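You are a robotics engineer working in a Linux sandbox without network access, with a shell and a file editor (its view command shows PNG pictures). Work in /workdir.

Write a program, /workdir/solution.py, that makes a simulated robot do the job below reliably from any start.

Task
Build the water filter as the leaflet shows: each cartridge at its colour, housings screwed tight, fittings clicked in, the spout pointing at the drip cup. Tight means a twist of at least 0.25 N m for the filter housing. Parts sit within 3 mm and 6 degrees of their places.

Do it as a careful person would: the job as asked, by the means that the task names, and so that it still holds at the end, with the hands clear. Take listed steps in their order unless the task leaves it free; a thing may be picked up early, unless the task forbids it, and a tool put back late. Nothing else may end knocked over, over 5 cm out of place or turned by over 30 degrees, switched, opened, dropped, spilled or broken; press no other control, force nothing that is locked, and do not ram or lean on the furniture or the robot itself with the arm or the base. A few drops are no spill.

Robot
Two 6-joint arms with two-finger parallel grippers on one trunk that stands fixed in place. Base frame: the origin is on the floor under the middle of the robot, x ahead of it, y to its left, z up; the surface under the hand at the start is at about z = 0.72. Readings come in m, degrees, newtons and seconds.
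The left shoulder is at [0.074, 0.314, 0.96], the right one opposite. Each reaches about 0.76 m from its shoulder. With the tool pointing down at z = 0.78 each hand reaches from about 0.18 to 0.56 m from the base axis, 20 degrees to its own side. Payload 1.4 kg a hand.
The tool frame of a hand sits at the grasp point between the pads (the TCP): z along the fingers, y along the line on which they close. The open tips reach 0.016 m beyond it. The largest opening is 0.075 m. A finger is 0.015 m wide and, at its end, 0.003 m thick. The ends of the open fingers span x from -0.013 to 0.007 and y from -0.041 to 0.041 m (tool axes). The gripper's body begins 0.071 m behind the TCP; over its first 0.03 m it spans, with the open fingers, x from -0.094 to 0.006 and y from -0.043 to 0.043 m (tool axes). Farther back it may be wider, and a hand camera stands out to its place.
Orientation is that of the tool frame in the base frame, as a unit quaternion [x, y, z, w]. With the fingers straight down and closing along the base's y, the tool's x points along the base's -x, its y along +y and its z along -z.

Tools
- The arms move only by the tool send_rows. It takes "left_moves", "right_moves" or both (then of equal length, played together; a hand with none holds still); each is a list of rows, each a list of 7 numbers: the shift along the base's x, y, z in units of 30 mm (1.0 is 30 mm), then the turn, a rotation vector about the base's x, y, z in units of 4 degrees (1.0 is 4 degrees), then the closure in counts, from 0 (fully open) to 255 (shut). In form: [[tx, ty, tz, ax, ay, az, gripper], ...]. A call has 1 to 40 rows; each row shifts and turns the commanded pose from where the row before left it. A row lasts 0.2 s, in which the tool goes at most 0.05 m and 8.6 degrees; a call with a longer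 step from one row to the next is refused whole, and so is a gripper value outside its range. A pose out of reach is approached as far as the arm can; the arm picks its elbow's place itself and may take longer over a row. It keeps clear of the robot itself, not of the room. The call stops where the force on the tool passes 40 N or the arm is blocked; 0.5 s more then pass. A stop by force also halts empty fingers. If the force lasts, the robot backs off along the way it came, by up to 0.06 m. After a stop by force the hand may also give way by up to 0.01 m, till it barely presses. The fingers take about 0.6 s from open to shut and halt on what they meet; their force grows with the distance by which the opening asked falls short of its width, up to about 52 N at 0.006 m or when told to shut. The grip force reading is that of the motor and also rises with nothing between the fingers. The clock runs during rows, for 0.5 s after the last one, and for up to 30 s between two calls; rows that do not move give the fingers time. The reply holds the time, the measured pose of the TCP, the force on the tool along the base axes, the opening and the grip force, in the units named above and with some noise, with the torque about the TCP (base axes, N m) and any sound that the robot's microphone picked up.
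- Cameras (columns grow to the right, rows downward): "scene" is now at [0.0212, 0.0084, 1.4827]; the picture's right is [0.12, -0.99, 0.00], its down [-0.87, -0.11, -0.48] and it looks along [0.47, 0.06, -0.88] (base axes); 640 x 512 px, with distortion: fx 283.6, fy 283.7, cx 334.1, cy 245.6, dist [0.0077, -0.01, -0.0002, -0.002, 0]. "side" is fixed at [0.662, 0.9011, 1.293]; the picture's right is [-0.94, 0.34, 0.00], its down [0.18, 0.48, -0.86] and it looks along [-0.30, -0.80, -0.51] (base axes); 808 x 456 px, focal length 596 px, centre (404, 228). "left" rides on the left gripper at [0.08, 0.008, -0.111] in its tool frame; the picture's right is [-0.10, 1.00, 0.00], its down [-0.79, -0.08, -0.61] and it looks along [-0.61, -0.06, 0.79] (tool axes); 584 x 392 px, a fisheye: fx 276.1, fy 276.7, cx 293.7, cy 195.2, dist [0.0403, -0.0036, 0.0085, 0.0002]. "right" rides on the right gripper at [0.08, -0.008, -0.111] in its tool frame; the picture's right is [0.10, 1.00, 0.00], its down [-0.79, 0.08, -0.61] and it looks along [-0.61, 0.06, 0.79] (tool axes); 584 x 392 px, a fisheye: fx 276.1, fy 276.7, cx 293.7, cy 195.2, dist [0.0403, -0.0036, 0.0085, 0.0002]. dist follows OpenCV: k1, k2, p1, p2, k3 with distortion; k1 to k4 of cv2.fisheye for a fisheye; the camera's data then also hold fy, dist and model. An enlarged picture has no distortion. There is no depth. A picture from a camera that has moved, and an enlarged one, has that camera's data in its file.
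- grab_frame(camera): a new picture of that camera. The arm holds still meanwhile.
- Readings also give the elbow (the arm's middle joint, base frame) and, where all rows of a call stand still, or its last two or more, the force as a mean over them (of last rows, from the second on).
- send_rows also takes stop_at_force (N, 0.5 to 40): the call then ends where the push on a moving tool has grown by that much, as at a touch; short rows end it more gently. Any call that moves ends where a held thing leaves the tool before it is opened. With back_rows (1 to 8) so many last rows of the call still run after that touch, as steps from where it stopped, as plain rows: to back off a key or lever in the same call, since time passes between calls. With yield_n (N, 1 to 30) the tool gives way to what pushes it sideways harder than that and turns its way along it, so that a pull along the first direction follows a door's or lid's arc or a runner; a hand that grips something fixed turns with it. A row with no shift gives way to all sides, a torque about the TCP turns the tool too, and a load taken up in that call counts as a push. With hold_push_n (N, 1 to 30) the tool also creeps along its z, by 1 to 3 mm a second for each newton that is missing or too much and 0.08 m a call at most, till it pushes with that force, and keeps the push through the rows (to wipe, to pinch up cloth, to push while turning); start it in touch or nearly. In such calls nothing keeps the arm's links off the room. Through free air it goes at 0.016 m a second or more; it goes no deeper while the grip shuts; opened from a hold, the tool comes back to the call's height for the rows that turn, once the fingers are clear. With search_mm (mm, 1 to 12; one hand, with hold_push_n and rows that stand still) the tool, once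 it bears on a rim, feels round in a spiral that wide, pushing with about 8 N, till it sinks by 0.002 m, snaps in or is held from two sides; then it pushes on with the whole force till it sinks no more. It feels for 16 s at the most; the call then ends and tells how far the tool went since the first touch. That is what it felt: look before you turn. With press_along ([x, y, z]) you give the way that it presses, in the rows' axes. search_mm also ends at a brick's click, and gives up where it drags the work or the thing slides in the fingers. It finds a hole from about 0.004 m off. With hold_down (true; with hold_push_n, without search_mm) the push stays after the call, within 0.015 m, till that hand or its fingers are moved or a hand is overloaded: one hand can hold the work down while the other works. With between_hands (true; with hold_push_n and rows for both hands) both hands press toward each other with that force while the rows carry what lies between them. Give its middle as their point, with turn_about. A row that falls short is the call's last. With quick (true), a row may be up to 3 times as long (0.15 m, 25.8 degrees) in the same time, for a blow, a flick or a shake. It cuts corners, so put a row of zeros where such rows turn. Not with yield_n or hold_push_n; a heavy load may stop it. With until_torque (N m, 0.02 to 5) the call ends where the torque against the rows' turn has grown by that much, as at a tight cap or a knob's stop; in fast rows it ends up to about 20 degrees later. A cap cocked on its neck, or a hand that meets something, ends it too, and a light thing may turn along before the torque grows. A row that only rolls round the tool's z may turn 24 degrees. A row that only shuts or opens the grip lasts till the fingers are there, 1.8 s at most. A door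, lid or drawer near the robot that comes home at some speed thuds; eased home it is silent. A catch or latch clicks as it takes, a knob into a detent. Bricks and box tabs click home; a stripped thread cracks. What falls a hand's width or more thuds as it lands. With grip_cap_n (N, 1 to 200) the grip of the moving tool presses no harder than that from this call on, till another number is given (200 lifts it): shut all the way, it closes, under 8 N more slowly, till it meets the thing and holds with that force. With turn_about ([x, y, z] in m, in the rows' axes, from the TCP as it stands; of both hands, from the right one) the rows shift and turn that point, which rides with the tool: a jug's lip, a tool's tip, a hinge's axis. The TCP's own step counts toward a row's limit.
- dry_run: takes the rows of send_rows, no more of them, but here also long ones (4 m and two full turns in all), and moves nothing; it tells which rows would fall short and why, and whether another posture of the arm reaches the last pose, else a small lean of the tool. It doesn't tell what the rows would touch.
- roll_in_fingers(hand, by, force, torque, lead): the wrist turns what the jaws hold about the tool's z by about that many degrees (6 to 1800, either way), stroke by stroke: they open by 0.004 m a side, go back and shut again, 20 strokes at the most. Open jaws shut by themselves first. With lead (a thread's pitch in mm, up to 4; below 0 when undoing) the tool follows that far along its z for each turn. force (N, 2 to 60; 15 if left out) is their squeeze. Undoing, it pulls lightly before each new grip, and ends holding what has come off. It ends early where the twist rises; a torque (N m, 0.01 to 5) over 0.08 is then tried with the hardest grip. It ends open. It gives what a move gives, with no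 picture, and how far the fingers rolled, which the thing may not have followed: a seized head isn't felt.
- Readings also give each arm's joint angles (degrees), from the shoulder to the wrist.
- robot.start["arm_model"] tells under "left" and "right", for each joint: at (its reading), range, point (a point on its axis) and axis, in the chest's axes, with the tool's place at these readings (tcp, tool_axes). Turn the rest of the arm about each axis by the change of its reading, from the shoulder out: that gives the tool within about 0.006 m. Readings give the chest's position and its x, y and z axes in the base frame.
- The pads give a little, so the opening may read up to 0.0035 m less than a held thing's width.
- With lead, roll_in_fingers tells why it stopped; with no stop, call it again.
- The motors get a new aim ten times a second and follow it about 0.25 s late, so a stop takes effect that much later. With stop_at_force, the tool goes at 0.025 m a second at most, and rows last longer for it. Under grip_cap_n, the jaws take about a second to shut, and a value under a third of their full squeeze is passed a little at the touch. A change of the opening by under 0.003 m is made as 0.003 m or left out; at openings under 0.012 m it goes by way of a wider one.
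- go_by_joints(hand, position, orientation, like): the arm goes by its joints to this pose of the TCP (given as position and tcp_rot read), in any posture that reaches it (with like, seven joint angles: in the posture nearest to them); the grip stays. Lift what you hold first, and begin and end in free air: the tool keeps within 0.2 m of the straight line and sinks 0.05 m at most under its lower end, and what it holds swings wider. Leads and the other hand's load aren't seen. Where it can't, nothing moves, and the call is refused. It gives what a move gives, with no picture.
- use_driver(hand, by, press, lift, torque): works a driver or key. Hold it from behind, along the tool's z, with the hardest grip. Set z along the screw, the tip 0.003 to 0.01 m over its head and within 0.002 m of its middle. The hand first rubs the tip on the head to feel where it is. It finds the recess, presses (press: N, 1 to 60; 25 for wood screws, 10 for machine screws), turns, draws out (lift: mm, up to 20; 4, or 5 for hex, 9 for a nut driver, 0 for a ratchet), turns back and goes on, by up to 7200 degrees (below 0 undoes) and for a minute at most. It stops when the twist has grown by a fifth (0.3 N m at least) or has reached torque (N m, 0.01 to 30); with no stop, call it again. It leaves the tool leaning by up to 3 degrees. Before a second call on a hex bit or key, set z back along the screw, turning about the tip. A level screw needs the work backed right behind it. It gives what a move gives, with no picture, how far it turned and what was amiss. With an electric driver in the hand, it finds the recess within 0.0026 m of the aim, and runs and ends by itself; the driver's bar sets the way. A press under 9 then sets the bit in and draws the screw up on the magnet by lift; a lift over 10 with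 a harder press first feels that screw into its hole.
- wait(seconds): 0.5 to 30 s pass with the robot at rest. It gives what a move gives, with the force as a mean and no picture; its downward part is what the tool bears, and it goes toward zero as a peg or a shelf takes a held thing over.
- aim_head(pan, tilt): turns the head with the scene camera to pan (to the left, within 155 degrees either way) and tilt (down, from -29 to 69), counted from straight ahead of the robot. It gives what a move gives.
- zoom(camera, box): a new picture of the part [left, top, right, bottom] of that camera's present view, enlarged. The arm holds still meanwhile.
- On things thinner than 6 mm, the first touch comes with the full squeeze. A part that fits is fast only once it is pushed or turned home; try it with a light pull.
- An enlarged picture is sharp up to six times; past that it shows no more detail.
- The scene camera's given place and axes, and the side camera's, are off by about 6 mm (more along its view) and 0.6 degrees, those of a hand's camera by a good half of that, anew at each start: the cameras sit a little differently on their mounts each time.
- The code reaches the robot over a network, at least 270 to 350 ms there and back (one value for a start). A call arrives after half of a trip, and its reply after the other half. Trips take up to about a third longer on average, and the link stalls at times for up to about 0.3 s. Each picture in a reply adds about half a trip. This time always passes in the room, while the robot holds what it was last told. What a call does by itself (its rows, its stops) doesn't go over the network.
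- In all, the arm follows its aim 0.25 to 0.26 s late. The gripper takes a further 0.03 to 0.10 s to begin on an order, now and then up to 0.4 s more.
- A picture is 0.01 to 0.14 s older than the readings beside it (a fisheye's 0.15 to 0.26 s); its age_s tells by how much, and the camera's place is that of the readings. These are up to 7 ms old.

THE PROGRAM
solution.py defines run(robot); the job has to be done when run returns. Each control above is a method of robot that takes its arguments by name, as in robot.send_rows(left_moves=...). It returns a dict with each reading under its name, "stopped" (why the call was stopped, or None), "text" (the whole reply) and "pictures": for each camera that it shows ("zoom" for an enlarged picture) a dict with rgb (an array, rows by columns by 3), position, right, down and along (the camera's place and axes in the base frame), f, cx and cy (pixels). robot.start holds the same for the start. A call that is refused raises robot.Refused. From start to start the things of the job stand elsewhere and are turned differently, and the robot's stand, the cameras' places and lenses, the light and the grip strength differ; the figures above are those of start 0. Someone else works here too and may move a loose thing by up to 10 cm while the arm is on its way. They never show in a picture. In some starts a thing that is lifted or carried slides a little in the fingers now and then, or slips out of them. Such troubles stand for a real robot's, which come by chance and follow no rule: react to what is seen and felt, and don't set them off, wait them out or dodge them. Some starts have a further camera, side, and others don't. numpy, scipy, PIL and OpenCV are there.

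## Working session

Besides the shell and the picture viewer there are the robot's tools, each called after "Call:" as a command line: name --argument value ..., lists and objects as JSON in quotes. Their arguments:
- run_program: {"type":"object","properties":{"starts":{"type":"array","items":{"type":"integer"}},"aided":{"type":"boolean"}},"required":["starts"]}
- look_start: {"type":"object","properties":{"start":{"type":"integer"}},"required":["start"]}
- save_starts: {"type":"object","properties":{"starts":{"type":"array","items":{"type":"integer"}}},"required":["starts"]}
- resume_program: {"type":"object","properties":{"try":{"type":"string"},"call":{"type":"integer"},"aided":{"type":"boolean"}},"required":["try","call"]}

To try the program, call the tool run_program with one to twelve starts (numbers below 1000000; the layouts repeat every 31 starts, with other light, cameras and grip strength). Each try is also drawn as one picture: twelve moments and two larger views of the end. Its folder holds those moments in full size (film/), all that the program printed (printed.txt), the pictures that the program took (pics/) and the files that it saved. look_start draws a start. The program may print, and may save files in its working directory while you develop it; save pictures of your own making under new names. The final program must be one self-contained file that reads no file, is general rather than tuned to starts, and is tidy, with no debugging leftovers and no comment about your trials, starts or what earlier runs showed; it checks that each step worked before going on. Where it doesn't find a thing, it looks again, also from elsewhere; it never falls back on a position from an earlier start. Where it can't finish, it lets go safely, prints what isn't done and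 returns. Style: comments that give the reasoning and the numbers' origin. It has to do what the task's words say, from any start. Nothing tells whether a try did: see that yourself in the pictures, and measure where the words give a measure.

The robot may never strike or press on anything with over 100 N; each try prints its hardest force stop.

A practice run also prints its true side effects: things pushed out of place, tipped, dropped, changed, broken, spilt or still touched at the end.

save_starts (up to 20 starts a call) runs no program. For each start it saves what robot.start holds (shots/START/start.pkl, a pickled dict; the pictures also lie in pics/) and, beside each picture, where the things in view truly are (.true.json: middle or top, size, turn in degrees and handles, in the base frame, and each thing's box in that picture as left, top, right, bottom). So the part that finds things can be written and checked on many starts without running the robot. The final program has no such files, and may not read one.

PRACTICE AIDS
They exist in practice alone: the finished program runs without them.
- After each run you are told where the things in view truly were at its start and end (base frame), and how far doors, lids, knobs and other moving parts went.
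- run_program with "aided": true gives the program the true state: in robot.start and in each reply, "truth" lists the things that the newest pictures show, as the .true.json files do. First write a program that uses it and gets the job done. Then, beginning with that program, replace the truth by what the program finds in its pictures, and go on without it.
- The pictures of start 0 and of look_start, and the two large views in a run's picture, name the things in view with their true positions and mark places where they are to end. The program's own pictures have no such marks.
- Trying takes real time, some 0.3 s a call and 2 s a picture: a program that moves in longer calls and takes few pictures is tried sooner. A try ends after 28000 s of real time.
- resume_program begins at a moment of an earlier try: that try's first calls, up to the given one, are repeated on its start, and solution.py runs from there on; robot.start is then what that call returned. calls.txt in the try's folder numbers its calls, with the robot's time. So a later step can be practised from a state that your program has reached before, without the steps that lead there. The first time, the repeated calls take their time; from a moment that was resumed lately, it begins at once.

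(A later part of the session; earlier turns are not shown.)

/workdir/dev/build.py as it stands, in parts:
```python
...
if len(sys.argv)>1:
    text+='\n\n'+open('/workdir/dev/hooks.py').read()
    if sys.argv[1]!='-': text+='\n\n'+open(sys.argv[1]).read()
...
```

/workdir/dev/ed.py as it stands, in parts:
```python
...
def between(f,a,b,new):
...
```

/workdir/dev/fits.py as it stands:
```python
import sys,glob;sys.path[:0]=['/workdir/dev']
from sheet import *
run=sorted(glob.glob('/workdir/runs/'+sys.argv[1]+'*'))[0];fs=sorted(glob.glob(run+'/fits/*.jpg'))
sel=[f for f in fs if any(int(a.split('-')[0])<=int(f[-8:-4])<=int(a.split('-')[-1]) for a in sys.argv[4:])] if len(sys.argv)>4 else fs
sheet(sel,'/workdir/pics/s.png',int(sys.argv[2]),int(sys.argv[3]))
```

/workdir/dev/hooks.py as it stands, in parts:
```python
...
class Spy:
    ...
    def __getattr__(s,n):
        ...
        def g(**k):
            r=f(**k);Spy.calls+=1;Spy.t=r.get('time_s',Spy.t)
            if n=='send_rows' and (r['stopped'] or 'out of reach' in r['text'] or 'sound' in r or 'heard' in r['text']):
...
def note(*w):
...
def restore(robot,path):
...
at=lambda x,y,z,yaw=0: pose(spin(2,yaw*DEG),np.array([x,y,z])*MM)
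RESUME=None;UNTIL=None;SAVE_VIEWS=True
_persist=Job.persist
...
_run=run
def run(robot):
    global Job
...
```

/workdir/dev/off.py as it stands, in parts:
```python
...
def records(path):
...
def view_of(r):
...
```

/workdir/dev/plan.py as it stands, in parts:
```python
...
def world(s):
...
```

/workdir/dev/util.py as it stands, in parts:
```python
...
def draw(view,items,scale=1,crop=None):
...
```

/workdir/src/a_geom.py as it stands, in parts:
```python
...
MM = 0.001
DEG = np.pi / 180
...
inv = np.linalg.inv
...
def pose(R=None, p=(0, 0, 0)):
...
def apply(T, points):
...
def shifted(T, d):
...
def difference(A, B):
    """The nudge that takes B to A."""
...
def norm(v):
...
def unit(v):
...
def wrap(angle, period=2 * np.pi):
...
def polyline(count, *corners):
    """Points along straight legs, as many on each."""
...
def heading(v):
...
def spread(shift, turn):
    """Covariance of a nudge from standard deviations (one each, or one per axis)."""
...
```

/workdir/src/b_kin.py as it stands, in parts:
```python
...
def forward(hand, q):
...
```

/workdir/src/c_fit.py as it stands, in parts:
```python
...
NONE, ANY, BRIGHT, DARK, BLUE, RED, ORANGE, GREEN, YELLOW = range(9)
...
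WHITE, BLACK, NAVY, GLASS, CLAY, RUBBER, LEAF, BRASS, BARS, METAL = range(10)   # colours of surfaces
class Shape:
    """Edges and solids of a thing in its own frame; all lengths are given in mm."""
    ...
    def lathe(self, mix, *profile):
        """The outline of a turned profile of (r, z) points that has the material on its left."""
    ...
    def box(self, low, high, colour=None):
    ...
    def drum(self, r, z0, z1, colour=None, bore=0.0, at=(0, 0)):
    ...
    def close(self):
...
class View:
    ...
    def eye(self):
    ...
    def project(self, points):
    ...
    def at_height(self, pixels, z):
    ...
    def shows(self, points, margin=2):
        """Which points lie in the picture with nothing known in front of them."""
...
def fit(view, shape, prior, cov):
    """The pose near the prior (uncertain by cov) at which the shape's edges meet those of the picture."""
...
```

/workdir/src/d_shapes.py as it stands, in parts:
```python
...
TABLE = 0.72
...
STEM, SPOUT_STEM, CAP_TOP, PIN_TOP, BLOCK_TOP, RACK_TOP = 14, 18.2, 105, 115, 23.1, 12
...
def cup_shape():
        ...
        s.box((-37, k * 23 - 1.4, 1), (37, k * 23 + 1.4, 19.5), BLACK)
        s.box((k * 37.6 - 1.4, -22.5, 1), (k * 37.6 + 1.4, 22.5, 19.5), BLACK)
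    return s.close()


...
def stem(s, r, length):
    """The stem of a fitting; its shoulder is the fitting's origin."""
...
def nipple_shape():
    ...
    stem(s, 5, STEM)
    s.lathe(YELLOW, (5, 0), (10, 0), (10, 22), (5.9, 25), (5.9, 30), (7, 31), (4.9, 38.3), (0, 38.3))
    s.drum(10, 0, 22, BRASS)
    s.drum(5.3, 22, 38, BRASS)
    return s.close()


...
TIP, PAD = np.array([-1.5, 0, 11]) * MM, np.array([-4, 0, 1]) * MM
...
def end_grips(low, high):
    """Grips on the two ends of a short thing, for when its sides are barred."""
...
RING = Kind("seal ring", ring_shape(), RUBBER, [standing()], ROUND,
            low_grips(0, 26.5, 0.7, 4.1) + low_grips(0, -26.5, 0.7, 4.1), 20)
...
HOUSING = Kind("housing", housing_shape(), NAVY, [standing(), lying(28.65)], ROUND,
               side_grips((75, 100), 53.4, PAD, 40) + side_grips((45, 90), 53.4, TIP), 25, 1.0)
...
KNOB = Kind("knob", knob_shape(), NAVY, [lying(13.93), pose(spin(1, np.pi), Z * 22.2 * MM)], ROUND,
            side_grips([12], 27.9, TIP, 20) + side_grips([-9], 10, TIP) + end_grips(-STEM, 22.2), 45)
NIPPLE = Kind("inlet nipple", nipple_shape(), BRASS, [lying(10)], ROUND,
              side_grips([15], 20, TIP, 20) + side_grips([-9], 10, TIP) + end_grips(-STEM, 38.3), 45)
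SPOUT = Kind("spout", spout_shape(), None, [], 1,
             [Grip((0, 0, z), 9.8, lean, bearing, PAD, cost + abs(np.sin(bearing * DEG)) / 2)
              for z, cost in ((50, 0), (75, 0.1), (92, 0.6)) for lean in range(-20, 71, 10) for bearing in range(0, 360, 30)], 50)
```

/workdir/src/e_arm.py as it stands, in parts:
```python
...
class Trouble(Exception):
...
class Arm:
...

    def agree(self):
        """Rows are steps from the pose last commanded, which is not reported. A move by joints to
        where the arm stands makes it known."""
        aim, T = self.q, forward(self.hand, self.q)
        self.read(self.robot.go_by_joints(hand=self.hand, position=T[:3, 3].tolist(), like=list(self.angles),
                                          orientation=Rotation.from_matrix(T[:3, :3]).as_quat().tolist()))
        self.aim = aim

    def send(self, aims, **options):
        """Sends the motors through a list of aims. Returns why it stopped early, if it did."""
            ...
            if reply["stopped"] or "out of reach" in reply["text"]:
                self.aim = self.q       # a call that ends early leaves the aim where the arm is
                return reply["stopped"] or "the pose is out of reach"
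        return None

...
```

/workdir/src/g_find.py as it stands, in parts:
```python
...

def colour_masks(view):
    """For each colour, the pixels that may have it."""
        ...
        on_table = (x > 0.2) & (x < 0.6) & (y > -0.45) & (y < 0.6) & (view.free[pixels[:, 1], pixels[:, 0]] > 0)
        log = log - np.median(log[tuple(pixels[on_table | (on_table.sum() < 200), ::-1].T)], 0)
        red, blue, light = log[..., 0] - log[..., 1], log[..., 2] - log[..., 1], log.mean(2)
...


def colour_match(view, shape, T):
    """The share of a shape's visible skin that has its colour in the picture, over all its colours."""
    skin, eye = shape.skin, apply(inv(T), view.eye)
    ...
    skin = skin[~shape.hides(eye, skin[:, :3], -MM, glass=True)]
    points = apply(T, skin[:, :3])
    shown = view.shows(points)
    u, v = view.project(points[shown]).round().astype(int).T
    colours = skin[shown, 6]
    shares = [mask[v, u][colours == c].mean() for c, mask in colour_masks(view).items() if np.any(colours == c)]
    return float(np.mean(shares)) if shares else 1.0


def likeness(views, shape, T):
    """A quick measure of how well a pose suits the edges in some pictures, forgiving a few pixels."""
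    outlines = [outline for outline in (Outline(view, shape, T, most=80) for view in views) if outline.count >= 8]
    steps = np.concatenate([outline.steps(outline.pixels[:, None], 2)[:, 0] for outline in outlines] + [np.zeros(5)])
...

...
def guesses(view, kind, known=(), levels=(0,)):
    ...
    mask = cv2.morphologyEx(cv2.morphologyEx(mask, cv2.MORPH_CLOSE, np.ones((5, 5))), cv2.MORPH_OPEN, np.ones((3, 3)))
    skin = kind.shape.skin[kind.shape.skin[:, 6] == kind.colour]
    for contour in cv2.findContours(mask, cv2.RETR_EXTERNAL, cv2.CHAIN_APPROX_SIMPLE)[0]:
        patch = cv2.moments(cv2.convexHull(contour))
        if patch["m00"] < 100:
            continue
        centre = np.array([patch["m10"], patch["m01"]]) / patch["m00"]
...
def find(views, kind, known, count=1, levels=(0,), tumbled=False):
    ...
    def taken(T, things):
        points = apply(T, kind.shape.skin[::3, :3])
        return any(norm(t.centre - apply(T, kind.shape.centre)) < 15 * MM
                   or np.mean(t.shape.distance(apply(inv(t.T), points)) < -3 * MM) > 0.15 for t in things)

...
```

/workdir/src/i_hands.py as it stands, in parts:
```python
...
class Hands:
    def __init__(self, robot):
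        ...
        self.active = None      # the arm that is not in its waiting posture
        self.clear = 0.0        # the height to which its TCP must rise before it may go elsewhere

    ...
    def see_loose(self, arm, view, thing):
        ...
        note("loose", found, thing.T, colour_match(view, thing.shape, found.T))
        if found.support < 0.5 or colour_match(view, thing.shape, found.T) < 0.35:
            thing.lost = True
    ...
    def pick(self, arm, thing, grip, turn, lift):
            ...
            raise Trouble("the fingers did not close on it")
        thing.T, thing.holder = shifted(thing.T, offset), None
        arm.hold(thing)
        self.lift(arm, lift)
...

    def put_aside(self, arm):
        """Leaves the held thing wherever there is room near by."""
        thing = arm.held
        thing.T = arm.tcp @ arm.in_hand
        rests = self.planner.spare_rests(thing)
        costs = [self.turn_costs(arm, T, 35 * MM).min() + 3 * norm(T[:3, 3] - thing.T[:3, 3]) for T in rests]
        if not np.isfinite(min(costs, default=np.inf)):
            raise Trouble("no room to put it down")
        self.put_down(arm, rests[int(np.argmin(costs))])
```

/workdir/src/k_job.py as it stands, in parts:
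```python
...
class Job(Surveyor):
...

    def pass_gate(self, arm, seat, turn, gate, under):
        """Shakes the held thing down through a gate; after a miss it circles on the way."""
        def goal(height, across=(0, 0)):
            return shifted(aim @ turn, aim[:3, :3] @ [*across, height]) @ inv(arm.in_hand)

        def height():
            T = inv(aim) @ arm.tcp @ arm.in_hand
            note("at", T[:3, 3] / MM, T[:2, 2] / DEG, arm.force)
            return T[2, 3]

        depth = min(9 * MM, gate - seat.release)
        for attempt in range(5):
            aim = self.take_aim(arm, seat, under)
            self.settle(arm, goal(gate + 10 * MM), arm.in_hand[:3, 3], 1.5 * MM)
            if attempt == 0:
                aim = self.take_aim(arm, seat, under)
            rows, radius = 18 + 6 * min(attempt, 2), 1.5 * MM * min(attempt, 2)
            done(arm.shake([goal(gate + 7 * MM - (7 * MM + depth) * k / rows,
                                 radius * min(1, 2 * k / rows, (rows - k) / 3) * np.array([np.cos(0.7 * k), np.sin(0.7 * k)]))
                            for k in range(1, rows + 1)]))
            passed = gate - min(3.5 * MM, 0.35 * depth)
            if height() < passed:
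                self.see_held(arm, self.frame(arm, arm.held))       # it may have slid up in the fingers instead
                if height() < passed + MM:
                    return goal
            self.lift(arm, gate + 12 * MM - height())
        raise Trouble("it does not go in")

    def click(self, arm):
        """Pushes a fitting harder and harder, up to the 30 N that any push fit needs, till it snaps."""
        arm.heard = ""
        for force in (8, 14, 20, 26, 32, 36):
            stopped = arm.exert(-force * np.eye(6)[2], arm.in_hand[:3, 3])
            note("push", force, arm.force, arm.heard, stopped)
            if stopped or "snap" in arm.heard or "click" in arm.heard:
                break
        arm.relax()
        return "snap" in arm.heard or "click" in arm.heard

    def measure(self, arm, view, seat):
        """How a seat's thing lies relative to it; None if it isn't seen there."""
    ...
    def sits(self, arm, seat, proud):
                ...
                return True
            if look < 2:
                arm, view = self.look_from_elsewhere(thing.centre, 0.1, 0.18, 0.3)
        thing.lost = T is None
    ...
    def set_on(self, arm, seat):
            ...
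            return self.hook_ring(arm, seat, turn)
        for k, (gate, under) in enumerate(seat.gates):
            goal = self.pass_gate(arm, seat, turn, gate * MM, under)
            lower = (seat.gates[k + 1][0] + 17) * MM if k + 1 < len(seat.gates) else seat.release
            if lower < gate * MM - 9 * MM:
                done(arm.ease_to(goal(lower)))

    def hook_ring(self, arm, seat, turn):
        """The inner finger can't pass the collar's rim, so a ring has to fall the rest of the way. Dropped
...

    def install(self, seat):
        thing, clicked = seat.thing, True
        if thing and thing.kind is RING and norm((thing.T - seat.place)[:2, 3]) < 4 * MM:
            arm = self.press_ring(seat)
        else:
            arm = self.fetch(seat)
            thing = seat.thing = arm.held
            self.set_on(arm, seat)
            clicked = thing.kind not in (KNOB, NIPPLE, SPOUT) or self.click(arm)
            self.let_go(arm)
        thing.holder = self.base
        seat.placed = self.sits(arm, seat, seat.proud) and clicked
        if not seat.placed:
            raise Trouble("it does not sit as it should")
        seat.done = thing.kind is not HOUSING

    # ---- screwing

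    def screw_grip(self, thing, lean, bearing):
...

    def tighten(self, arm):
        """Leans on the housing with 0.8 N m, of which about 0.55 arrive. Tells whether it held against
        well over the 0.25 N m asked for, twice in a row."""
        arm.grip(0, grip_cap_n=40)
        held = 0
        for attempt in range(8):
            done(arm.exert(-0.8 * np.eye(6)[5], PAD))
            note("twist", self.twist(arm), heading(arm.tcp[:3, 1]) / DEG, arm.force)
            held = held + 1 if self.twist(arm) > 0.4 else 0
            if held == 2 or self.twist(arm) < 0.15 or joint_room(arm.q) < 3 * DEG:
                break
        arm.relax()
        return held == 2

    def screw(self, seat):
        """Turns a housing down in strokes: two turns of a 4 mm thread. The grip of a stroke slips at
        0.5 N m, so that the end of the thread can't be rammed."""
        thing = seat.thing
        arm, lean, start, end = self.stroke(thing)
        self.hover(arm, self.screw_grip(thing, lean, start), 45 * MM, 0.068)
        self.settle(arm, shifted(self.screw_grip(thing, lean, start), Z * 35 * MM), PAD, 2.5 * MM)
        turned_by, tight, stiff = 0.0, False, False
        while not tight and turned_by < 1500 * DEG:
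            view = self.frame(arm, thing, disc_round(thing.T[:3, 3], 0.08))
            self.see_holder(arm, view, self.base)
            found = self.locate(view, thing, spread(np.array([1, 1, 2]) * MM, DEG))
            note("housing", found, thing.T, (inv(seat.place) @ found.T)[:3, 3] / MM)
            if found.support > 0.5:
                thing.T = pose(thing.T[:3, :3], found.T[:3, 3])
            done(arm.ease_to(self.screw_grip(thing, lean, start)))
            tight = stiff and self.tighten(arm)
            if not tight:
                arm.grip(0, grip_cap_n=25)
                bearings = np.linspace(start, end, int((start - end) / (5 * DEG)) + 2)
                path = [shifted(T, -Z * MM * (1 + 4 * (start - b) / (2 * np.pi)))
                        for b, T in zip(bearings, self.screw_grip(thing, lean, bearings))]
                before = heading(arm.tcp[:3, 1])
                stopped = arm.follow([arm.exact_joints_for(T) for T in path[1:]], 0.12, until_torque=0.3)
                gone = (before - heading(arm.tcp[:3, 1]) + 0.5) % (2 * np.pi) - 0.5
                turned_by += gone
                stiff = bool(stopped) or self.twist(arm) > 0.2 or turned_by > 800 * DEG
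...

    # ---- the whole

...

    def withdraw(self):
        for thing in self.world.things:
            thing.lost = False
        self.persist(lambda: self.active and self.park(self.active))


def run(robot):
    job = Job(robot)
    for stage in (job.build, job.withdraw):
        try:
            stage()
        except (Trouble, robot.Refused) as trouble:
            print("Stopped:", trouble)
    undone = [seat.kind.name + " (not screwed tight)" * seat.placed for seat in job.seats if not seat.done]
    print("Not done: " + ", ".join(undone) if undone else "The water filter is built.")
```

```bash
cd /workdir && cat > /tmp/t2.py <<'E'
import sys;sys.path.insert(0,'/workdir/dev')
from off import *
j=restore(None,'033_start0/ck/3472.pkl');w=j.world;arm=j.arms['right']
print('leaflet',w.screens[0].T[:3,3]/MM,heading(w.screens[0].T[:3,0])/DEG,'nipple',w.of_kind(NIPPLE)[0].T[:3,3]/MM,w.of_kind(NIPPLE)[0].T[:3,2],'wall',w.room[3].corners[:,0].min())
for m in records('033_start0/moves.pkl'):
    if 3473<=m['call']<=3483 and m['hand']=='right':
        for name,q in (('q',m['q']),('aim',m['aims'][-1])):
            T,c=balls(arm,q[None],m['opening']);th=w.things+w.screens+w.room
            D=np.array([w.distances(c,[t])[0]-RADII for t in th]);o=np.argsort(D.min(1))[:2]
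            print(m['call'],m['who'],name,(T[0,:3,3]/MM).round(0),T[0,:3,2],[(th[i].kind.name[:7],int(D[i].argmin()),round(D[i].min()/MM)) for i in o],m['force'] if name=='q' else '', (joint_room(q)/DEG).round())
E
python3 /tmp/t2.py | sed 's/  */ /g'; ./n 033_start0 3477 3483
```

```text
leaflet [588.73 66.85 720. ] 0.6504293877324344 nipple [ 588.61 -152.38 730. ] [ 1. -0.09 0. ] wall 0.790336845249825
3474 follow q [ 632. -137. 1050.] [ 0.89 -0.14 -0.43] [('base', 54, 40), ('ceramic', 54, 40)] [ 0.9 -0.1 0.8] 39.0
3474 follow aim [ 638. -141. 1052.] [ 0.9 -0.17 -0.4 ] [('base', 54, 40), ('ceramic', 54, 40)] 40.0
3475 follow q [ 571. -139. 773.] [ 0.61 -0.18 -0.77] [('spout', 52, 12), ('inlet n', 19, 23)] [-2.5 -1.3 3.3] 49.0
3475 follow aim [ 568. -142. 764.] [ 0.62 -0.18 -0.76] [('spout', 52, 7), ('inlet n', 19, 17)] 52.0
3476 grip q [ 571. -138. 772.] [ 0.61 -0.18 -0.77] [('spout', 52, 12), ('inlet n', 19, 23)] [1.2 1.1 2.1] 49.0
3476 grip aim [ 568. -142. 764.] [ 0.62 -0.18 -0.76] [('spout', 52, 7), ('inlet n', 19, 18)] 52.0
3478 shake q [ 571. -142. 762.] [ 0.6 -0.2 -0.77] [('spout', 52, 13), ('inlet n', 19, 16)] [-8.8 -4. 0.9] 49.0
3478 shake aim [ 574. -145. 768.] [ 0.63 -0.21 -0.75] [('spout', 52, 12), ('leaflet', 0, 18)] 51.0
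3479 shake q [ 571. -141. 764.] [ 0.61 -0.2 -0.76] [('spout', 52, 14), ('inlet n', 19, 17)] [ 1.6 0.6 -0.1] 50.0
3479 shake aim [ 575. -147. 769.] [ 0.64 -0.21 -0.74] [('spout', 52, 11), ('inlet n', 1, 18)] 52.0
3480 shake q [ 571. -142. 762.] [ 0.62 -0.21 -0.76] [('spout', 52, 13), ('inlet n', 19, 16)] [-4.5 -2.3 1.5] 50.0
3480 shake aim [ 575. -148. 769.] [ 0.65 -0.22 -0.73] [('spout', 52, 10), ('inlet n', 1, 17)] 52.0
3481 shake q [ 572. -145. 766.] [ 0.62 -0.21 -0.75] [('spout', 52, 12), ('inlet n', 1, 18)] [ 1.9 0.5 -0.1] 51.0
3481 shake aim [ 575. -150. 770.] [ 0.65 -0.22 -0.73] [('spout', 52, 9), ('inlet n', 1, 17)] 53.0
3482 shake q [ 570. -150. 740.] [ 0.62 -0.21 -0.76] [('obstacl', 1, 3), ('inlet n', 0, 3)] [-0.4 1. 2.7] 52.0
3482 shake aim [ 575. -154. 745.] [ 0.65 -0.22 -0.73] [('inlet n', 0, -1), ('leaflet', 0, 7)] 54.0
3483 shake q [ 574. -150. 774.] [ 0.64 -0.22 -0.74] [('spout', 52, 7), ('inlet n', 1, 20)] [-1.8 -1.3 -0.1] 52.0
3483 shake aim [ 574. -149. 777.] [ 0.64 -0.22 -0.74] [('spout', 52, 8), ('leaflet', 0, 22)] 52.0
#3477 loose 0.81 n 84 [-0.5 -0.8 1.3 0.1 1 -1.8] 0.76
#3478 land [-1.8 4.1 -2.3]
#3479 land [-1.3 5 -0.5]
#3480 land [-1.3 3.6 -2.4]
#3481 land [0 1.3 1]
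#3482 REPLY stopped in row 8 (right hand): the force on the tool passed its limit at 40 N 
#3482 TROUBLE advance stopped in row 8 (right hand): the force on the tool passed its limit at 40 N 
#3483 stops inlet nipple 132 8.15 132 133
#3483 PLAN inlet nipple 3.17 right 37 5 False [ 0.27 -0.32  0.73]
```

```bash
cd /workdir && for r in 0 13; do python3 - <<E
import os,glob,re
t0=None
T={int(m[1]):int(m[2]) for m in re.finditer(r'#(\d+) (\d+)s CHECKPOINT',open('runs/033_start$r/notes.txt').read())}
for f in sorted(glob.glob('runs/033_start$r/ck/*.pkl')):
    t=os.path.getmtime(f);t0=t0 or t;c=int(f[-8:-4]);print(c,T.get(c),int(t-t0),end=' | ')
print()
E
done; du -sh runs; df -h /workdir | tail -1
```

```text
0 0 0 | 6 8 7 | 39 75 57 | 76 113 156 | 95 187 199 | 138 295 288 | 168 368 354 | 190 421 396 | 212 473 443 | 233 527 496 | 256 584 549 | 277 632 594 | 297 681 649 | 337 789 813 | 2302 4226 7584 | 2332 4302 7668 | 2471 4613 8294 | 2539 4776 8500 | 3328 6324 12491 | 3443 6621 12806 | 3472 6698 12911 | 3606 7028 13468 | 
0 0 0 | 6 7 6 | 39 74 55 | 76 111 148 | 95 185 188 | 113 229 229 | 152 320 308 | 175 373 357 | 205 457 413 | 228 514 461 | 251 568 515 | 270 610 554 | 291 656 599 | 347 802 777 | 1849 3613 6913 | 1901 3739 7024 | 1989 3969 7382 | 2037 4090 7526 | 2092 4246 7767 | 2149 4382 7924 | 2170 4431 7981 | 2302 4752 8531 | 
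3.7G	runs
/dev/vda        252G  5.4G   76G   7% /
```

```bash
cd /workdir && python3 dev/fits.py 033_start0 4 330 3357 3362 3395 3443; cp pics/s.png /tmp/a.png; python3 dev/fits.py 033_start13 4 330 2113 2119 2121 2149;  python3 -c "
import cv2,numpy as np
cv2.imwrite('/workdir/pics/s.png',np.vstack([cv2.imread('/tmp/a.png'),cv2.imread('/workdir/pics/s.png')]))"
```

```text
(no output)
```

View /workdir/pics/s.png

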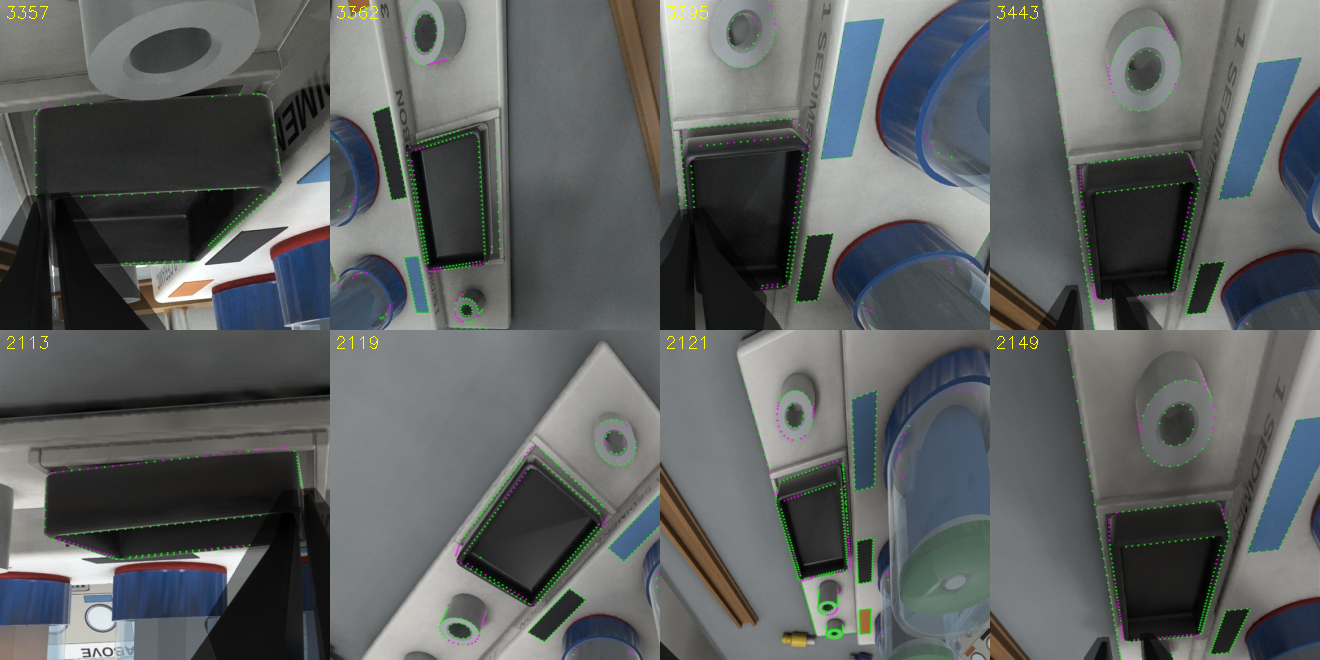

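```bash
cd /workdir && grep -n -A8 "def polyline" src/a_geom.py; cat > /tmp/t2.py <<'E'
import sys;sys.path.insert(0,'/workdir/dev')
from off import *
R=[(r,view_of(r)) for run,calls in (('033_start0',(3562,3566,3568)),('033_start13',(2222,2224,2226))) for r in records(run+'/fits.pkl') if r['call'] in calls and r['kind']=='inlet nipple']
for a,b,c,d,top in ((10,5.9,7,4.9,38.3),(9.8,5.75,6.8,4.75,38),(9.75,5.7,6.75,4.7,37.8),(9.7,5.6,6.7,4.7,37.8),(9.8,5.6,6.7,4.6,37.8)):
    s = Shape(1.5, 6);stem(s, 5, STEM)
    s.lathe(YELLOW, (5, 0), (a, 0), (a, 22), (b, 25), (b, 30), (c, 31), (d, top), (0, top));s.drum(a, 0, 22, BRASS);s.drum(5.3, 22, top-.3, BRASS);s.close()
    o=[]
    for r,v in R:
        f=fit(v,s,r['T0'],r['cov']);e=(f.T[:3,3]-r['T0'][:3,3])/MM;ray=unit(r['T0'][:3,3]-v.eye);o.append('%.1f/%.1f/%.2f'%(e@ray,norm(e-ray*(e@ray)),f.support))
    print(a,b,c,d,top,*o)
E
python3 /tmp/t2.py
```

```text
71:def polyline(count, *corners):
72-    """Points along straight legs, as many on each."""
73-    along = np.linspace(0, len(corners) - 1, count + 1)[1:]
74-    return np.stack([np.interp(along, range(len(corners)), column) for column in zip(*corners)], 1)
75-
76-
77-def heading(v):
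78-    return float(np.arctan2(v[1], v[0]))
79-
10 5.9 7 4.9 38.3 3.9/0.3/1.00 6.9/1.8/0.76 6.6/0.2/0.89 5.4/0.6/1.00 8.4/0.1/0.85 6.4/0.2/0.92
9.8 5.75 6.8 4.75 38 1.5/0.1/1.00 2.2/1.4/0.77 2.2/0.1/0.92 2.7/0.2/0.98 5.0/0.1/0.89 1.5/0.1/0.92
9.75 5.7 6.75 4.7 37.8 0.8/0.1/1.00 0.8/1.4/0.78 0.9/0.2/0.89 2.0/0.2/1.00 4.0/0.1/0.85 0.3/0.0/0.92
9.7 5.6 6.7 4.7 37.8 0.5/0.1/1.00 1.6/0.8/0.72 0.2/0.2/0.89 1.4/0.1/0.98 3.0/0.1/0.89 -0.7/0.1/0.92
9.8 5.6 6.7 4.6 37.8 1.3/0.1/1.00 1.3/1.4/0.69 1.5/0.2/0.88 2.5/0.4/0.96 4.2/0.1/0.85 0.8/0.0/0.87
```

```bash
cd /workdir && ./e <<'E'
sub('d','''(5, 0), (10, 0), (10, 22), (5.9, 25), (5.9, 30), (7, 31), (4.9, 38.3), (0, 38.3))
    s.drum(10, 0, 22, BRASS)
    s.drum(5.3, 22, 38, BRASS)''','''(5, 0), (9.7, 0), (9.7, 22), (5.65, 25), (5.65, 30), (6.7, 31), (4.7, 37.8), (0, 37.8))
    s.drum(9.7, 0, 22, BRASS)
    s.drum(5.3, 22, 37.6, BRASS)''')
sub('d','end_grips(-STEM, 38.3)','end_grips(-STEM, 38)')
sub('d','''        s.box((k * 37.6 - 1.4, -22.5, 1), (k * 37.6 + 1.4, 22.5, 19.5), BLACK)
''','''        s.box((k * 37.6 - 1.4, -22.5, 1), (k * 37.6 + 1.4, 22.5, 19.5), BLACK)
    s.twins = [pose(None, way * k * MM) for way in (X, Y) for k in (4, -4)]
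''')

# the aim after a stop
between('e','    def agree(self):','    def send(self','''    def agree(self):
        """Rows are steps from the pose last commanded, which is not reported, and is unknown at the start
        and after a stop. A move by joints to where the arm stands makes it known."""
        self.aim, T = self.q, forward(self.hand, self.q)
        with suppress(self.robot.Refused):
            self.read(self.robot.go_by_joints(hand=self.hand, position=T[:3, 3].tolist(), like=list(self.angles),
                                              orientation=Rotation.from_matrix(T[:3, :3]).as_quat().tolist()))

''')
sub('e','''                self.aim = self.q       # a call that ends early leaves the aim where the arm is
''','''                self.agree()
''')

# colours
between('g','def colour_masks(view):','        log = log - np.median','''def colour_masks(view, spared=None):
    """For each colour, the pixels that may have it. A thing may fill a close picture, so its pixels
    can be spared when the table's grey is taken."""
    if not view.masks:
        log, plain = cv2.GaussianBlur(view.log, (0, 0), 1), view.free.copy()
        if spared is not None:
            cv2.fillConvexPoly(plain, cv2.convexHull(spared.astype(np.int32)), 0)
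        pixels = np.mgrid[4:view.size[0]:8, 4:view.size[1]:8].reshape(2, -1).T
        x, y, _ = view.at_height(pixels, TABLE).T
        on_table = (x > 0.2) & (x < 0.6) & (y > -0.45) & (y < 0.6) & (plain[pixels[:, 1], pixels[:, 0]] > 0)
''')
between('g','    points = apply(T, skin[:, :3])\n    shown = view.shows','def likeness','''    points = apply(T, skin[:, :3])
    shown = view.shows(points)
    if not shown.any():
        return 1.0
    u, v = view.project(points[shown]).round().astype(int).T
    colours, masks = skin[shown, 6], colour_masks(view, view.project(points))
    shares = np.array([mask[v, u][colours == c].mean() for c, mask in masks.items() if np.any(colours == c)])
    return float(np.exp(np.log(shares + 0.03).mean()) - 0.03) if len(shares) else 1.0


''')
sub('g','''in the picture, over all its colours."""''','''in the picture: a geometric mean over its
    colours, so that one which is missing tells."""''')
sub('g','''        points = apply(T, kind.shape.skin[::3, :3])
        return any(norm(t.centre - apply(T, kind.shape.centre)) < 15 * MM
''','''        skin = kind.shape.skin
        points, patch = apply(T, skin[::3, :3]), skin[skin[:, 6] == kind.colour, :3].mean(0)
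        return any(norm(t.centre - apply(T, kind.shape.centre)) < 15 * MM
                   or t.kind is kind and norm(apply(t.T, patch) - apply(T, patch)) < 15 * MM
''')
sub('i','''        if found.support < 0.5 or colour_match(view, thing.shape, found.T) < 0.35:''','''        if found.support < 0.45 or found.support * colour_match(view, thing.shape, found.T) ** 0.5 < 0.38:''')

# putting back
sub('i','''        self.clear = 0.0        # the height''','''        self.source = None      # the pose and the holder that the held thing was taken from
        self.clear = 0.0        # the height''')
sub('i','''        thing.T, thing.holder = shifted(thing.T, offset), None
''','''        self.source = thing.T, thing.holder
        thing.T, thing.holder = shifted(thing.T, offset), None
''')
between('i','    def put_aside(self, arm):',None,'''    def put_aside(self, arm):
        """Leaves the held thing wherever there is room near by; failing that, where it came from."""
        thing = arm.held
        thing.T = arm.tcp @ arm.in_hand
        rests = self.planner.spare_rests(thing)
        costs = [self.turn_costs(arm, T, 35 * MM).min() + 3 * norm(T[:3, 3] - thing.T[:3, 3])
                 + 4 * self.planner.whim * self.draw.random() for T in rests]
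        if np.isfinite(min(costs, default=np.inf)):
            self.put_down(arm, rests[int(np.argmin(costs))])
        else:
            self.put_down(arm, self.source[0])
            thing.holder = self.source[1]
''')

between('k','    def pass_gate(self','    def measure(self','''    def pass_gate(self, arm, seat, turn, gate, under):
        """Shakes the held thing down through a gate. Where it lands on the rim, the soft arm slides off
        sideways by some millimetres; then the aim is moved back by as much, and circles."""
        def goal(x, y, height):
            return shifted(aim @ turn, aim[:3, :3] @ [x, y, height]) @ inv(arm.in_hand)

        def place():
            T = inv(aim) @ arm.tcp @ arm.in_hand
            note("at", T[:3, 3] / MM, T[:2, 2] / DEG, arm.force)
            return T[:2, 3], T[2, 3]

        low = max(gate - 9 * MM, seat.release)
        passed = max(gate - 3.5 * MM, (gate + low) / 2)
        for _ in range(3):
            aim = self.take_aim(arm, seat, under)
            self.settle(arm, goal(0, 0, gate + 10 * MM), arm.in_hand[:3, 3], 1.5 * MM)
            aim = self.take_aim(arm, seat, under)
            path = polyline(16, (0, 0, gate + 7 * MM), (0, 0, low))
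            for radius in np.array([0, 1, 1.8, 2.6]) * MM:
                if radius:
                    k = np.arange(1, 25)[:, None]
                    circle = np.hstack([np.cos(0.7 * k), np.sin(0.7 * k), 0 * k]) * np.minimum(1, (24 - k) / 3)
                    path = path[-1] + np.minimum(1, k / 8) * (radius * circle - [*np.clip(miss, -5 * MM, 5 * MM), 0])
                done(arm.shake([goal(*point) for point in path]))
                miss, height = place()
                if height < passed + MM:
                    self.see_held(arm, self.frame(arm, arm.held))       # it may have slid up in the fingers instead
                    miss, height = place()
                if height < passed and (radius or norm(miss) < 2.5 * MM):
                    return lambda height: goal(0, 0, height), bool(radius)
                if norm(path[-1, :2] - miss) > 11 * MM:
                    break
            self.lift(arm, gate + 12 * MM - height)
        raise Trouble("it does not go in")

    def click(self, arm):
        """Pushes a fitting harder and harder, up to the 30 N that any push fit needs, till it snaps.
        If nothing is heard, a light pull tells whether it is fast."""
        arm.heard, point = "", arm.in_hand[:3, 3]
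        for force in (8, 14, 20, 26, 32, 36):
            stopped = arm.exert(-force * np.eye(6)[2], point)
            note("push", force, arm.force, arm.heard, stopped)
            if stopped or "snap" in arm.heard or "click" in arm.heard:
                break
        arm.relax()
        if "snap" not in arm.heard and "click" not in arm.heard:
            before = apply(arm.tcp, point)[2]
            for _ in range(2):
                arm.exert(3 * np.eye(6)[2], point)
            note("pull", (apply(arm.tcp, point)[2] - before) / MM)
            if apply(arm.tcp, point)[2] > before + 4 * MM or not arm.held:
                raise Trouble("it does not click in")
            arm.relax()

''')
between('k','        for k, (gate, under) in enumerate(seat.gates):','    def hook_ring','''        for k, (gate, under) in enumerate(seat.gates):
            goal, skewed = self.pass_gate(arm, seat, turn, gate * MM, under)
            lower = (seat.gates[k + 1][0] + 17) * MM if k + 1 < len(seat.gates) else seat.release
            if skewed or lower < gate * MM - 9 * MM:
                done(arm.ease_to(goal(lower)))

''')
between('k','    def install(self, seat):','    # ---- screwing','''    def install(self, seat):
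        thing, fitting = seat.thing, seat.kind in (KNOB, NIPPLE, SPOUT)
        if thing and thing.kind is RING and norm((thing.T - seat.place)[:2, 3]) < 4 * MM:
            arm = self.press_ring(seat)
        else:
            arm = self.fetch(seat)
            thing = seat.thing = arm.held
            self.set_on(arm, seat)
            if fitting:
                self.click(arm)
                seat.placed = seat.done = True      # it must not be pulled at again, however it looks
            self.let_go(arm)
        thing.holder = self.base
        if not self.sits(arm, seat, seat.proud) and not fitting:
            raise Trouble("it does not sit as it should")
        seat.placed, seat.done, thing.lost = True, thing.kind is not HOUSING, False

''')
sub('k','''            if look < 2:
                arm, view''','''            if thing.kind is RING and T is not None and T[2, 2] < np.cos(9 * DEG):
                break
            if look < 2:
                arm, view''')

between('k','    def tighten(self, arm):','    # ---- the whole','''    def tighten(self, arm):
        """Leans on the housing with 0.8 N m, of which about 0.55 arrive. Tells whether it held against
        well over the 0.25 N m asked for, twice in a row."""
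        arm.grip(0, grip_cap_n=40)
        held = 0
        for attempt in range(6):
            done(arm.exert(-0.8 * np.eye(6)[5], PAD))
            note("twist", self.twist(arm), heading(arm.tcp[:3, 1]) / DEG, arm.force, arm.torque)
            held = held + 1 if self.twist(arm) > 0.36 else 0
            if held == 2 or self.twist(arm) < 0.15 or joint_room(arm.q) < 3 * DEG:
                break
        arm.relax()
        return held == 2

    def screw(self, seat):
        """Turns a housing down in strokes: two turns of a 4 mm thread. The grip of a stroke slips at
        0.5 N m, so that the end of the thread can't be rammed."""
        thing = seat.thing
        arm, lean, start, end = self.stroke(thing)
        self.hover(arm, self.screw_grip(thing, lean, start), 45 * MM, 0.068)
        self.settle(arm, shifted(self.screw_grip(thing, lean, start), Z * 35 * MM), PAD, 2.5 * MM)
        turned_by, tight, stalls = 0.0, False, 0
        while not tight and turned_by < 1200 * DEG and stalls < 3:
            view = self.frame(arm, thing, disc_round(thing.T[:3, 3], 0.08))
            self.see_holder(arm, view, self.base)
            found = self.locate(view, thing, spread(np.array([1, 1, 2]) * MM, DEG))
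            note("housing", found, thing.T, (inv(seat.place) @ found.T)[:3, 3] / MM)
            if found.support > 0.5:
                thing.T = pose(thing.T[:3, :3], found.T[:3, 3])
            done(arm.ease_to(self.screw_grip(thing, lean, start), 5 * MM))
            arm.grip(0, grip_cap_n=25)
            bearings = np.linspace(start, end, int((start - end) / (5 * DEG)) + 2)
            path = [shifted(T, -Z * MM * (1 + 4 * (start - b) / (2 * np.pi)))
                    for b, T in zip(bearings, self.screw_grip(thing, lean, bearings))]
            before = heading(arm.tcp[:3, 1])
            stopped = arm.follow([arm.exact_joints_for(T) for T in path[1:]], 0.15, until_torque=0.3)
            note("stroke", wrap(before - heading(arm.tcp[:3, 1])) / DEG, self.twist(arm), str(stopped)[:17], difference(arm.tcp, path[-1])[:3] / MM)
            low = (thing.T - seat.place)[2, 3] < 2.5 * MM
            if stopped or low and self.twist(arm) > 0.2:
                tight, stalls = self.tighten(arm), stalls + 1
            else:
                arm.relax()
            gone = (before - heading(arm.tcp[:3, 1]) + 0.5) % (2 * np.pi) - 0.5
            turned_by += gone
            arm.grip(0.068)
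            thing.T = shifted(thing.T, -Z * 4 * MM * gone / (2 * np.pi))
            back = np.linspace(start - gone, start, int(gone / (8 * DEG)) + 3)[1:]
            done(arm.follow([arm.exact_joints_for(T) for T in self.screw_grip(thing, lean, back)], 0.2))
        self.rise_clear(arm)
        seat.done = self.sits(arm, seat, 3 * MM) and tight
        if not seat.done:
            raise Trouble("it is not screwed down tight")

''')
between('k','    def withdraw(self):','def run(robot)','''    def withdraw(self):
        """Empties the hands and folds the arms. As a last resort, a held thing is lowered till it touches."""
        for thing in self.world.things:
            thing.lost = False
        try:
            self.persist(lambda: self.active and self.park(self.active))
        except Trouble:
            arm = self.active
            if arm and arm.held:
                down = arm.joints_for(np.array([shifted(arm.tcp, -Z * k * 0.01) for k in range(25)]))
                arm.follow(down[joint_room(down) > 0], stop_at_force=12)
                self.let_go(arm)
            raise


''')
sub('dev/hooks.py','''            r=f(**k);''','''            if time.time()-T0>LIMIT*60: note('TIME LIMIT');print('TIME LIMIT');raise SystemExit
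            r=f(**k);''')
sub('dev/hooks.py','''RESUME=None;''','''T0=time.time();LIMIT=75;RESUME=None;''')
sub('dev/hooks.py','SAVE_VIEWS=True','SAVE_VIEWS=False')
E
head -20 src/a_geom.py
```

```text
import cv2
import numpy as np
from scipy.spatial.transform import Rotation

MM = 0.001
DEG = np.pi / 180
X, Y, Z = np.eye(3)
inv = np.linalg.inv


def rot(vector):
    """Rotation matrix of a rotation vector."""
    return cv2.Rodrigues(np.asarray(vector, float))[0]


def rotvec(R):
    return Rotation.from_matrix(R).as_rotvec()


def pose(R=None, p=(0, 0, 0)):
```

```bash
cd /workdir && ./e <<'E'
sub('a','import cv2\n','from contextlib import suppress\n\nimport cv2\n')
sub('k','''        if not seat.done:
            raise Trouble("it is not screwed''','''        seat.placed = not thing.lost
        if not seat.done:
            raise Trouble("it is not screwed''')
E
python3 dev/build.py - && cat dev/det.py | head -40; (python3 dev/det.py 0 1 2 3 9 11 > /tmp/d1.txt 2>&1 & python3 dev/det.py 12 13 15 16 19 23 > /tmp/d2.txt 2>&1; wait); cat /tmp/d1.txt /tmp/d2.txt | cut -c1-220 | head -60
```

```text
import sys;sys.path[:0]=['/workdir/dev']
from off import *
import off,time
def load(s):
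    L=pickle.load(open(f'/workdir/runs/012_start{s}/log.pkl','rb'));V=[]
    for d in L['views']:
        v=View(d['pic'],d['T']);V.append(v)
        for k in (1,-1):
            px=v.project(apply(d['tcp'],(FINGER*[1,k,1]+Y*k*37.5)*MM));cv2.fillConvexPoly(v.free,cv2.convexHull(px.astype(np.int32)),0)
        v.free=cv2.erode(v.free,np.ones((21,21),np.uint8))
    return L,V
def overlay(V,things,path,sel=None,px=360,cols=5):
    ims=[]
    for v in V if sel is None else [V[i] for i in sel]:
        im=v.rgb[...,::-1].copy()
        for t in things:
            cover([v],[u for u in things if u is not t and u.kind is not TABLE_TOP]);o=Outline(v,t.shape,t.T,most=150)
            for u in o.pixels: cv2.circle(im,tuple(u.round().astype(int).tolist()),2,(0,255,255),-1)
        ims.append(cv2.resize(im,(px,px),interpolation=cv2.INTER_AREA))
    while len(ims)%cols: ims.append(ims[0]*0)
    cv2.imwrite(path,np.vstack([np.hstack(ims[i:i+cols]) for i in range(0,len(ims),cols)]))

def detect(L,V):
    job=object.__new__(Job);job.world=World();job.base=Thing(BASE,L['base']@BASE.rests[0]);job.world.things.append(job.base)
    job.survey=lambda scatter=0: V if scatter==0 else 1/0
    t0=time.time()
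    try: job.take_stock()
    except ZeroDivisionError: print('INCOMPLETE',[kind.name for kind, count in STOCK + [(SPOUT, 1)] if len(job.world.of_kind(kind)) < count],len(job.world.screens))
    return job,time.time()-t0
if __name__=='__main__':
    if len(sys.argv)>2: off.note=lambda *a:a[0]=="find" and .4<a[2]<.65 and print(*a)
    for s in sys.argv[1:]:
        L,V=load(s);job,tt=detect(L,V);err=[];known=job.world.things
        for t in L['truth']:
            d=[apply(k.T,k.shape.centre)-t['centre'] for k in known if k.kind.name in t['name']]
            err.append(round(min(map(norm,d))/MM) if d else None)
        print(s,err,round(tt),'rack',len(job.world.of_kind(RACK)),flush=True)
        overlay(V,known+job.world.screens[:1],f'/tmp/det{s}.jpg')
        job.survey=None
        off._P(open(f'/tmp/det{s}.pkl','wb')).dump((0,job))
Traceback (most recent call last):
  File "/workdir/dev/det.py", line 33, in <module>
    L,V=load(s);job,tt=detect(L,V);err=[];known=job.world.things
                       ~~~~~~^^^^^
  File "/workdir/dev/det.py", line 27, in detect
    try: job.take_stock()
         ~~~~~~~~~~~~~~^^
  File "solution.py", line 2005, in take_stock
    world.things += find(views, kind, world.others(None), lacking, (RACK_TOP, 0)[kind is not RING:])
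                    ~~~~^^^^^^^^^^^^^^^^^^^^^^^^^^^^^^^^^^^^^^^^^^^^^^^^^^^^^^^^^^^^^^^^^^^^^^^^^^^^
  File "solution.py", line 1524, in find
    score, T = confirm(views, kind.shape, found.T)
               ~~~~~~~^^^^^^^^^^^^^^^^^^^^^^^^^^^^
  File "solution.py", line 1478, in confirm
    results = sorted(results, key=lambda result: -result[0])[:max(2, int(keep * len(results)))]
              ~~~~~~^^^^^^^^^^^^^^^^^^^^^^^^^^^^^^^^^^^^^^^^
TypeError: '<' not supported between instances of 'float' and 'complex'
Traceback (most recent call last):
  File "/workdir/dev/det.py", line 33, in <module>
    L,V=load(s);job,tt=detect(L,V);err=[];known=job.world.things
                       ~~~~~~^^^^^
  File "/workdir/dev/det.py", line 27, in detect
    try: job.take_stock()
         ~~~~~~~~~~~~~~^^
  File "solution.py", line 2005, in take_stock
    world.things += find(views, kind, world.others(None), lacking, (RACK_TOP, 0)[kind is not RING:])
                    ~~~~^^^^^^^^^^^^^^^^^^^^^^^^^^^^^^^^^^^^^^^^^^^^^^^^^^^^^^^^^^^^^^^^^^^^^^^^^^^^
  File "solution.py", line 1524, in find
    score, T = confirm(views, kind.shape, found.T)
               ~~~~~~~^^^^^^^^^^^^^^^^^^^^^^^^^^^^
  File "solution.py", line 1478, in confirm
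    results = sorted(results, key=lambda result: -result[0])[:max(2, int(keep * len(results)))]
              ~~~~~~^^^^^^^^^^^^^^^^^^^^^^^^^^^^^^^^^^^^^^^^
TypeError: '<' not supported between instances of 'float' and 'complex'
```

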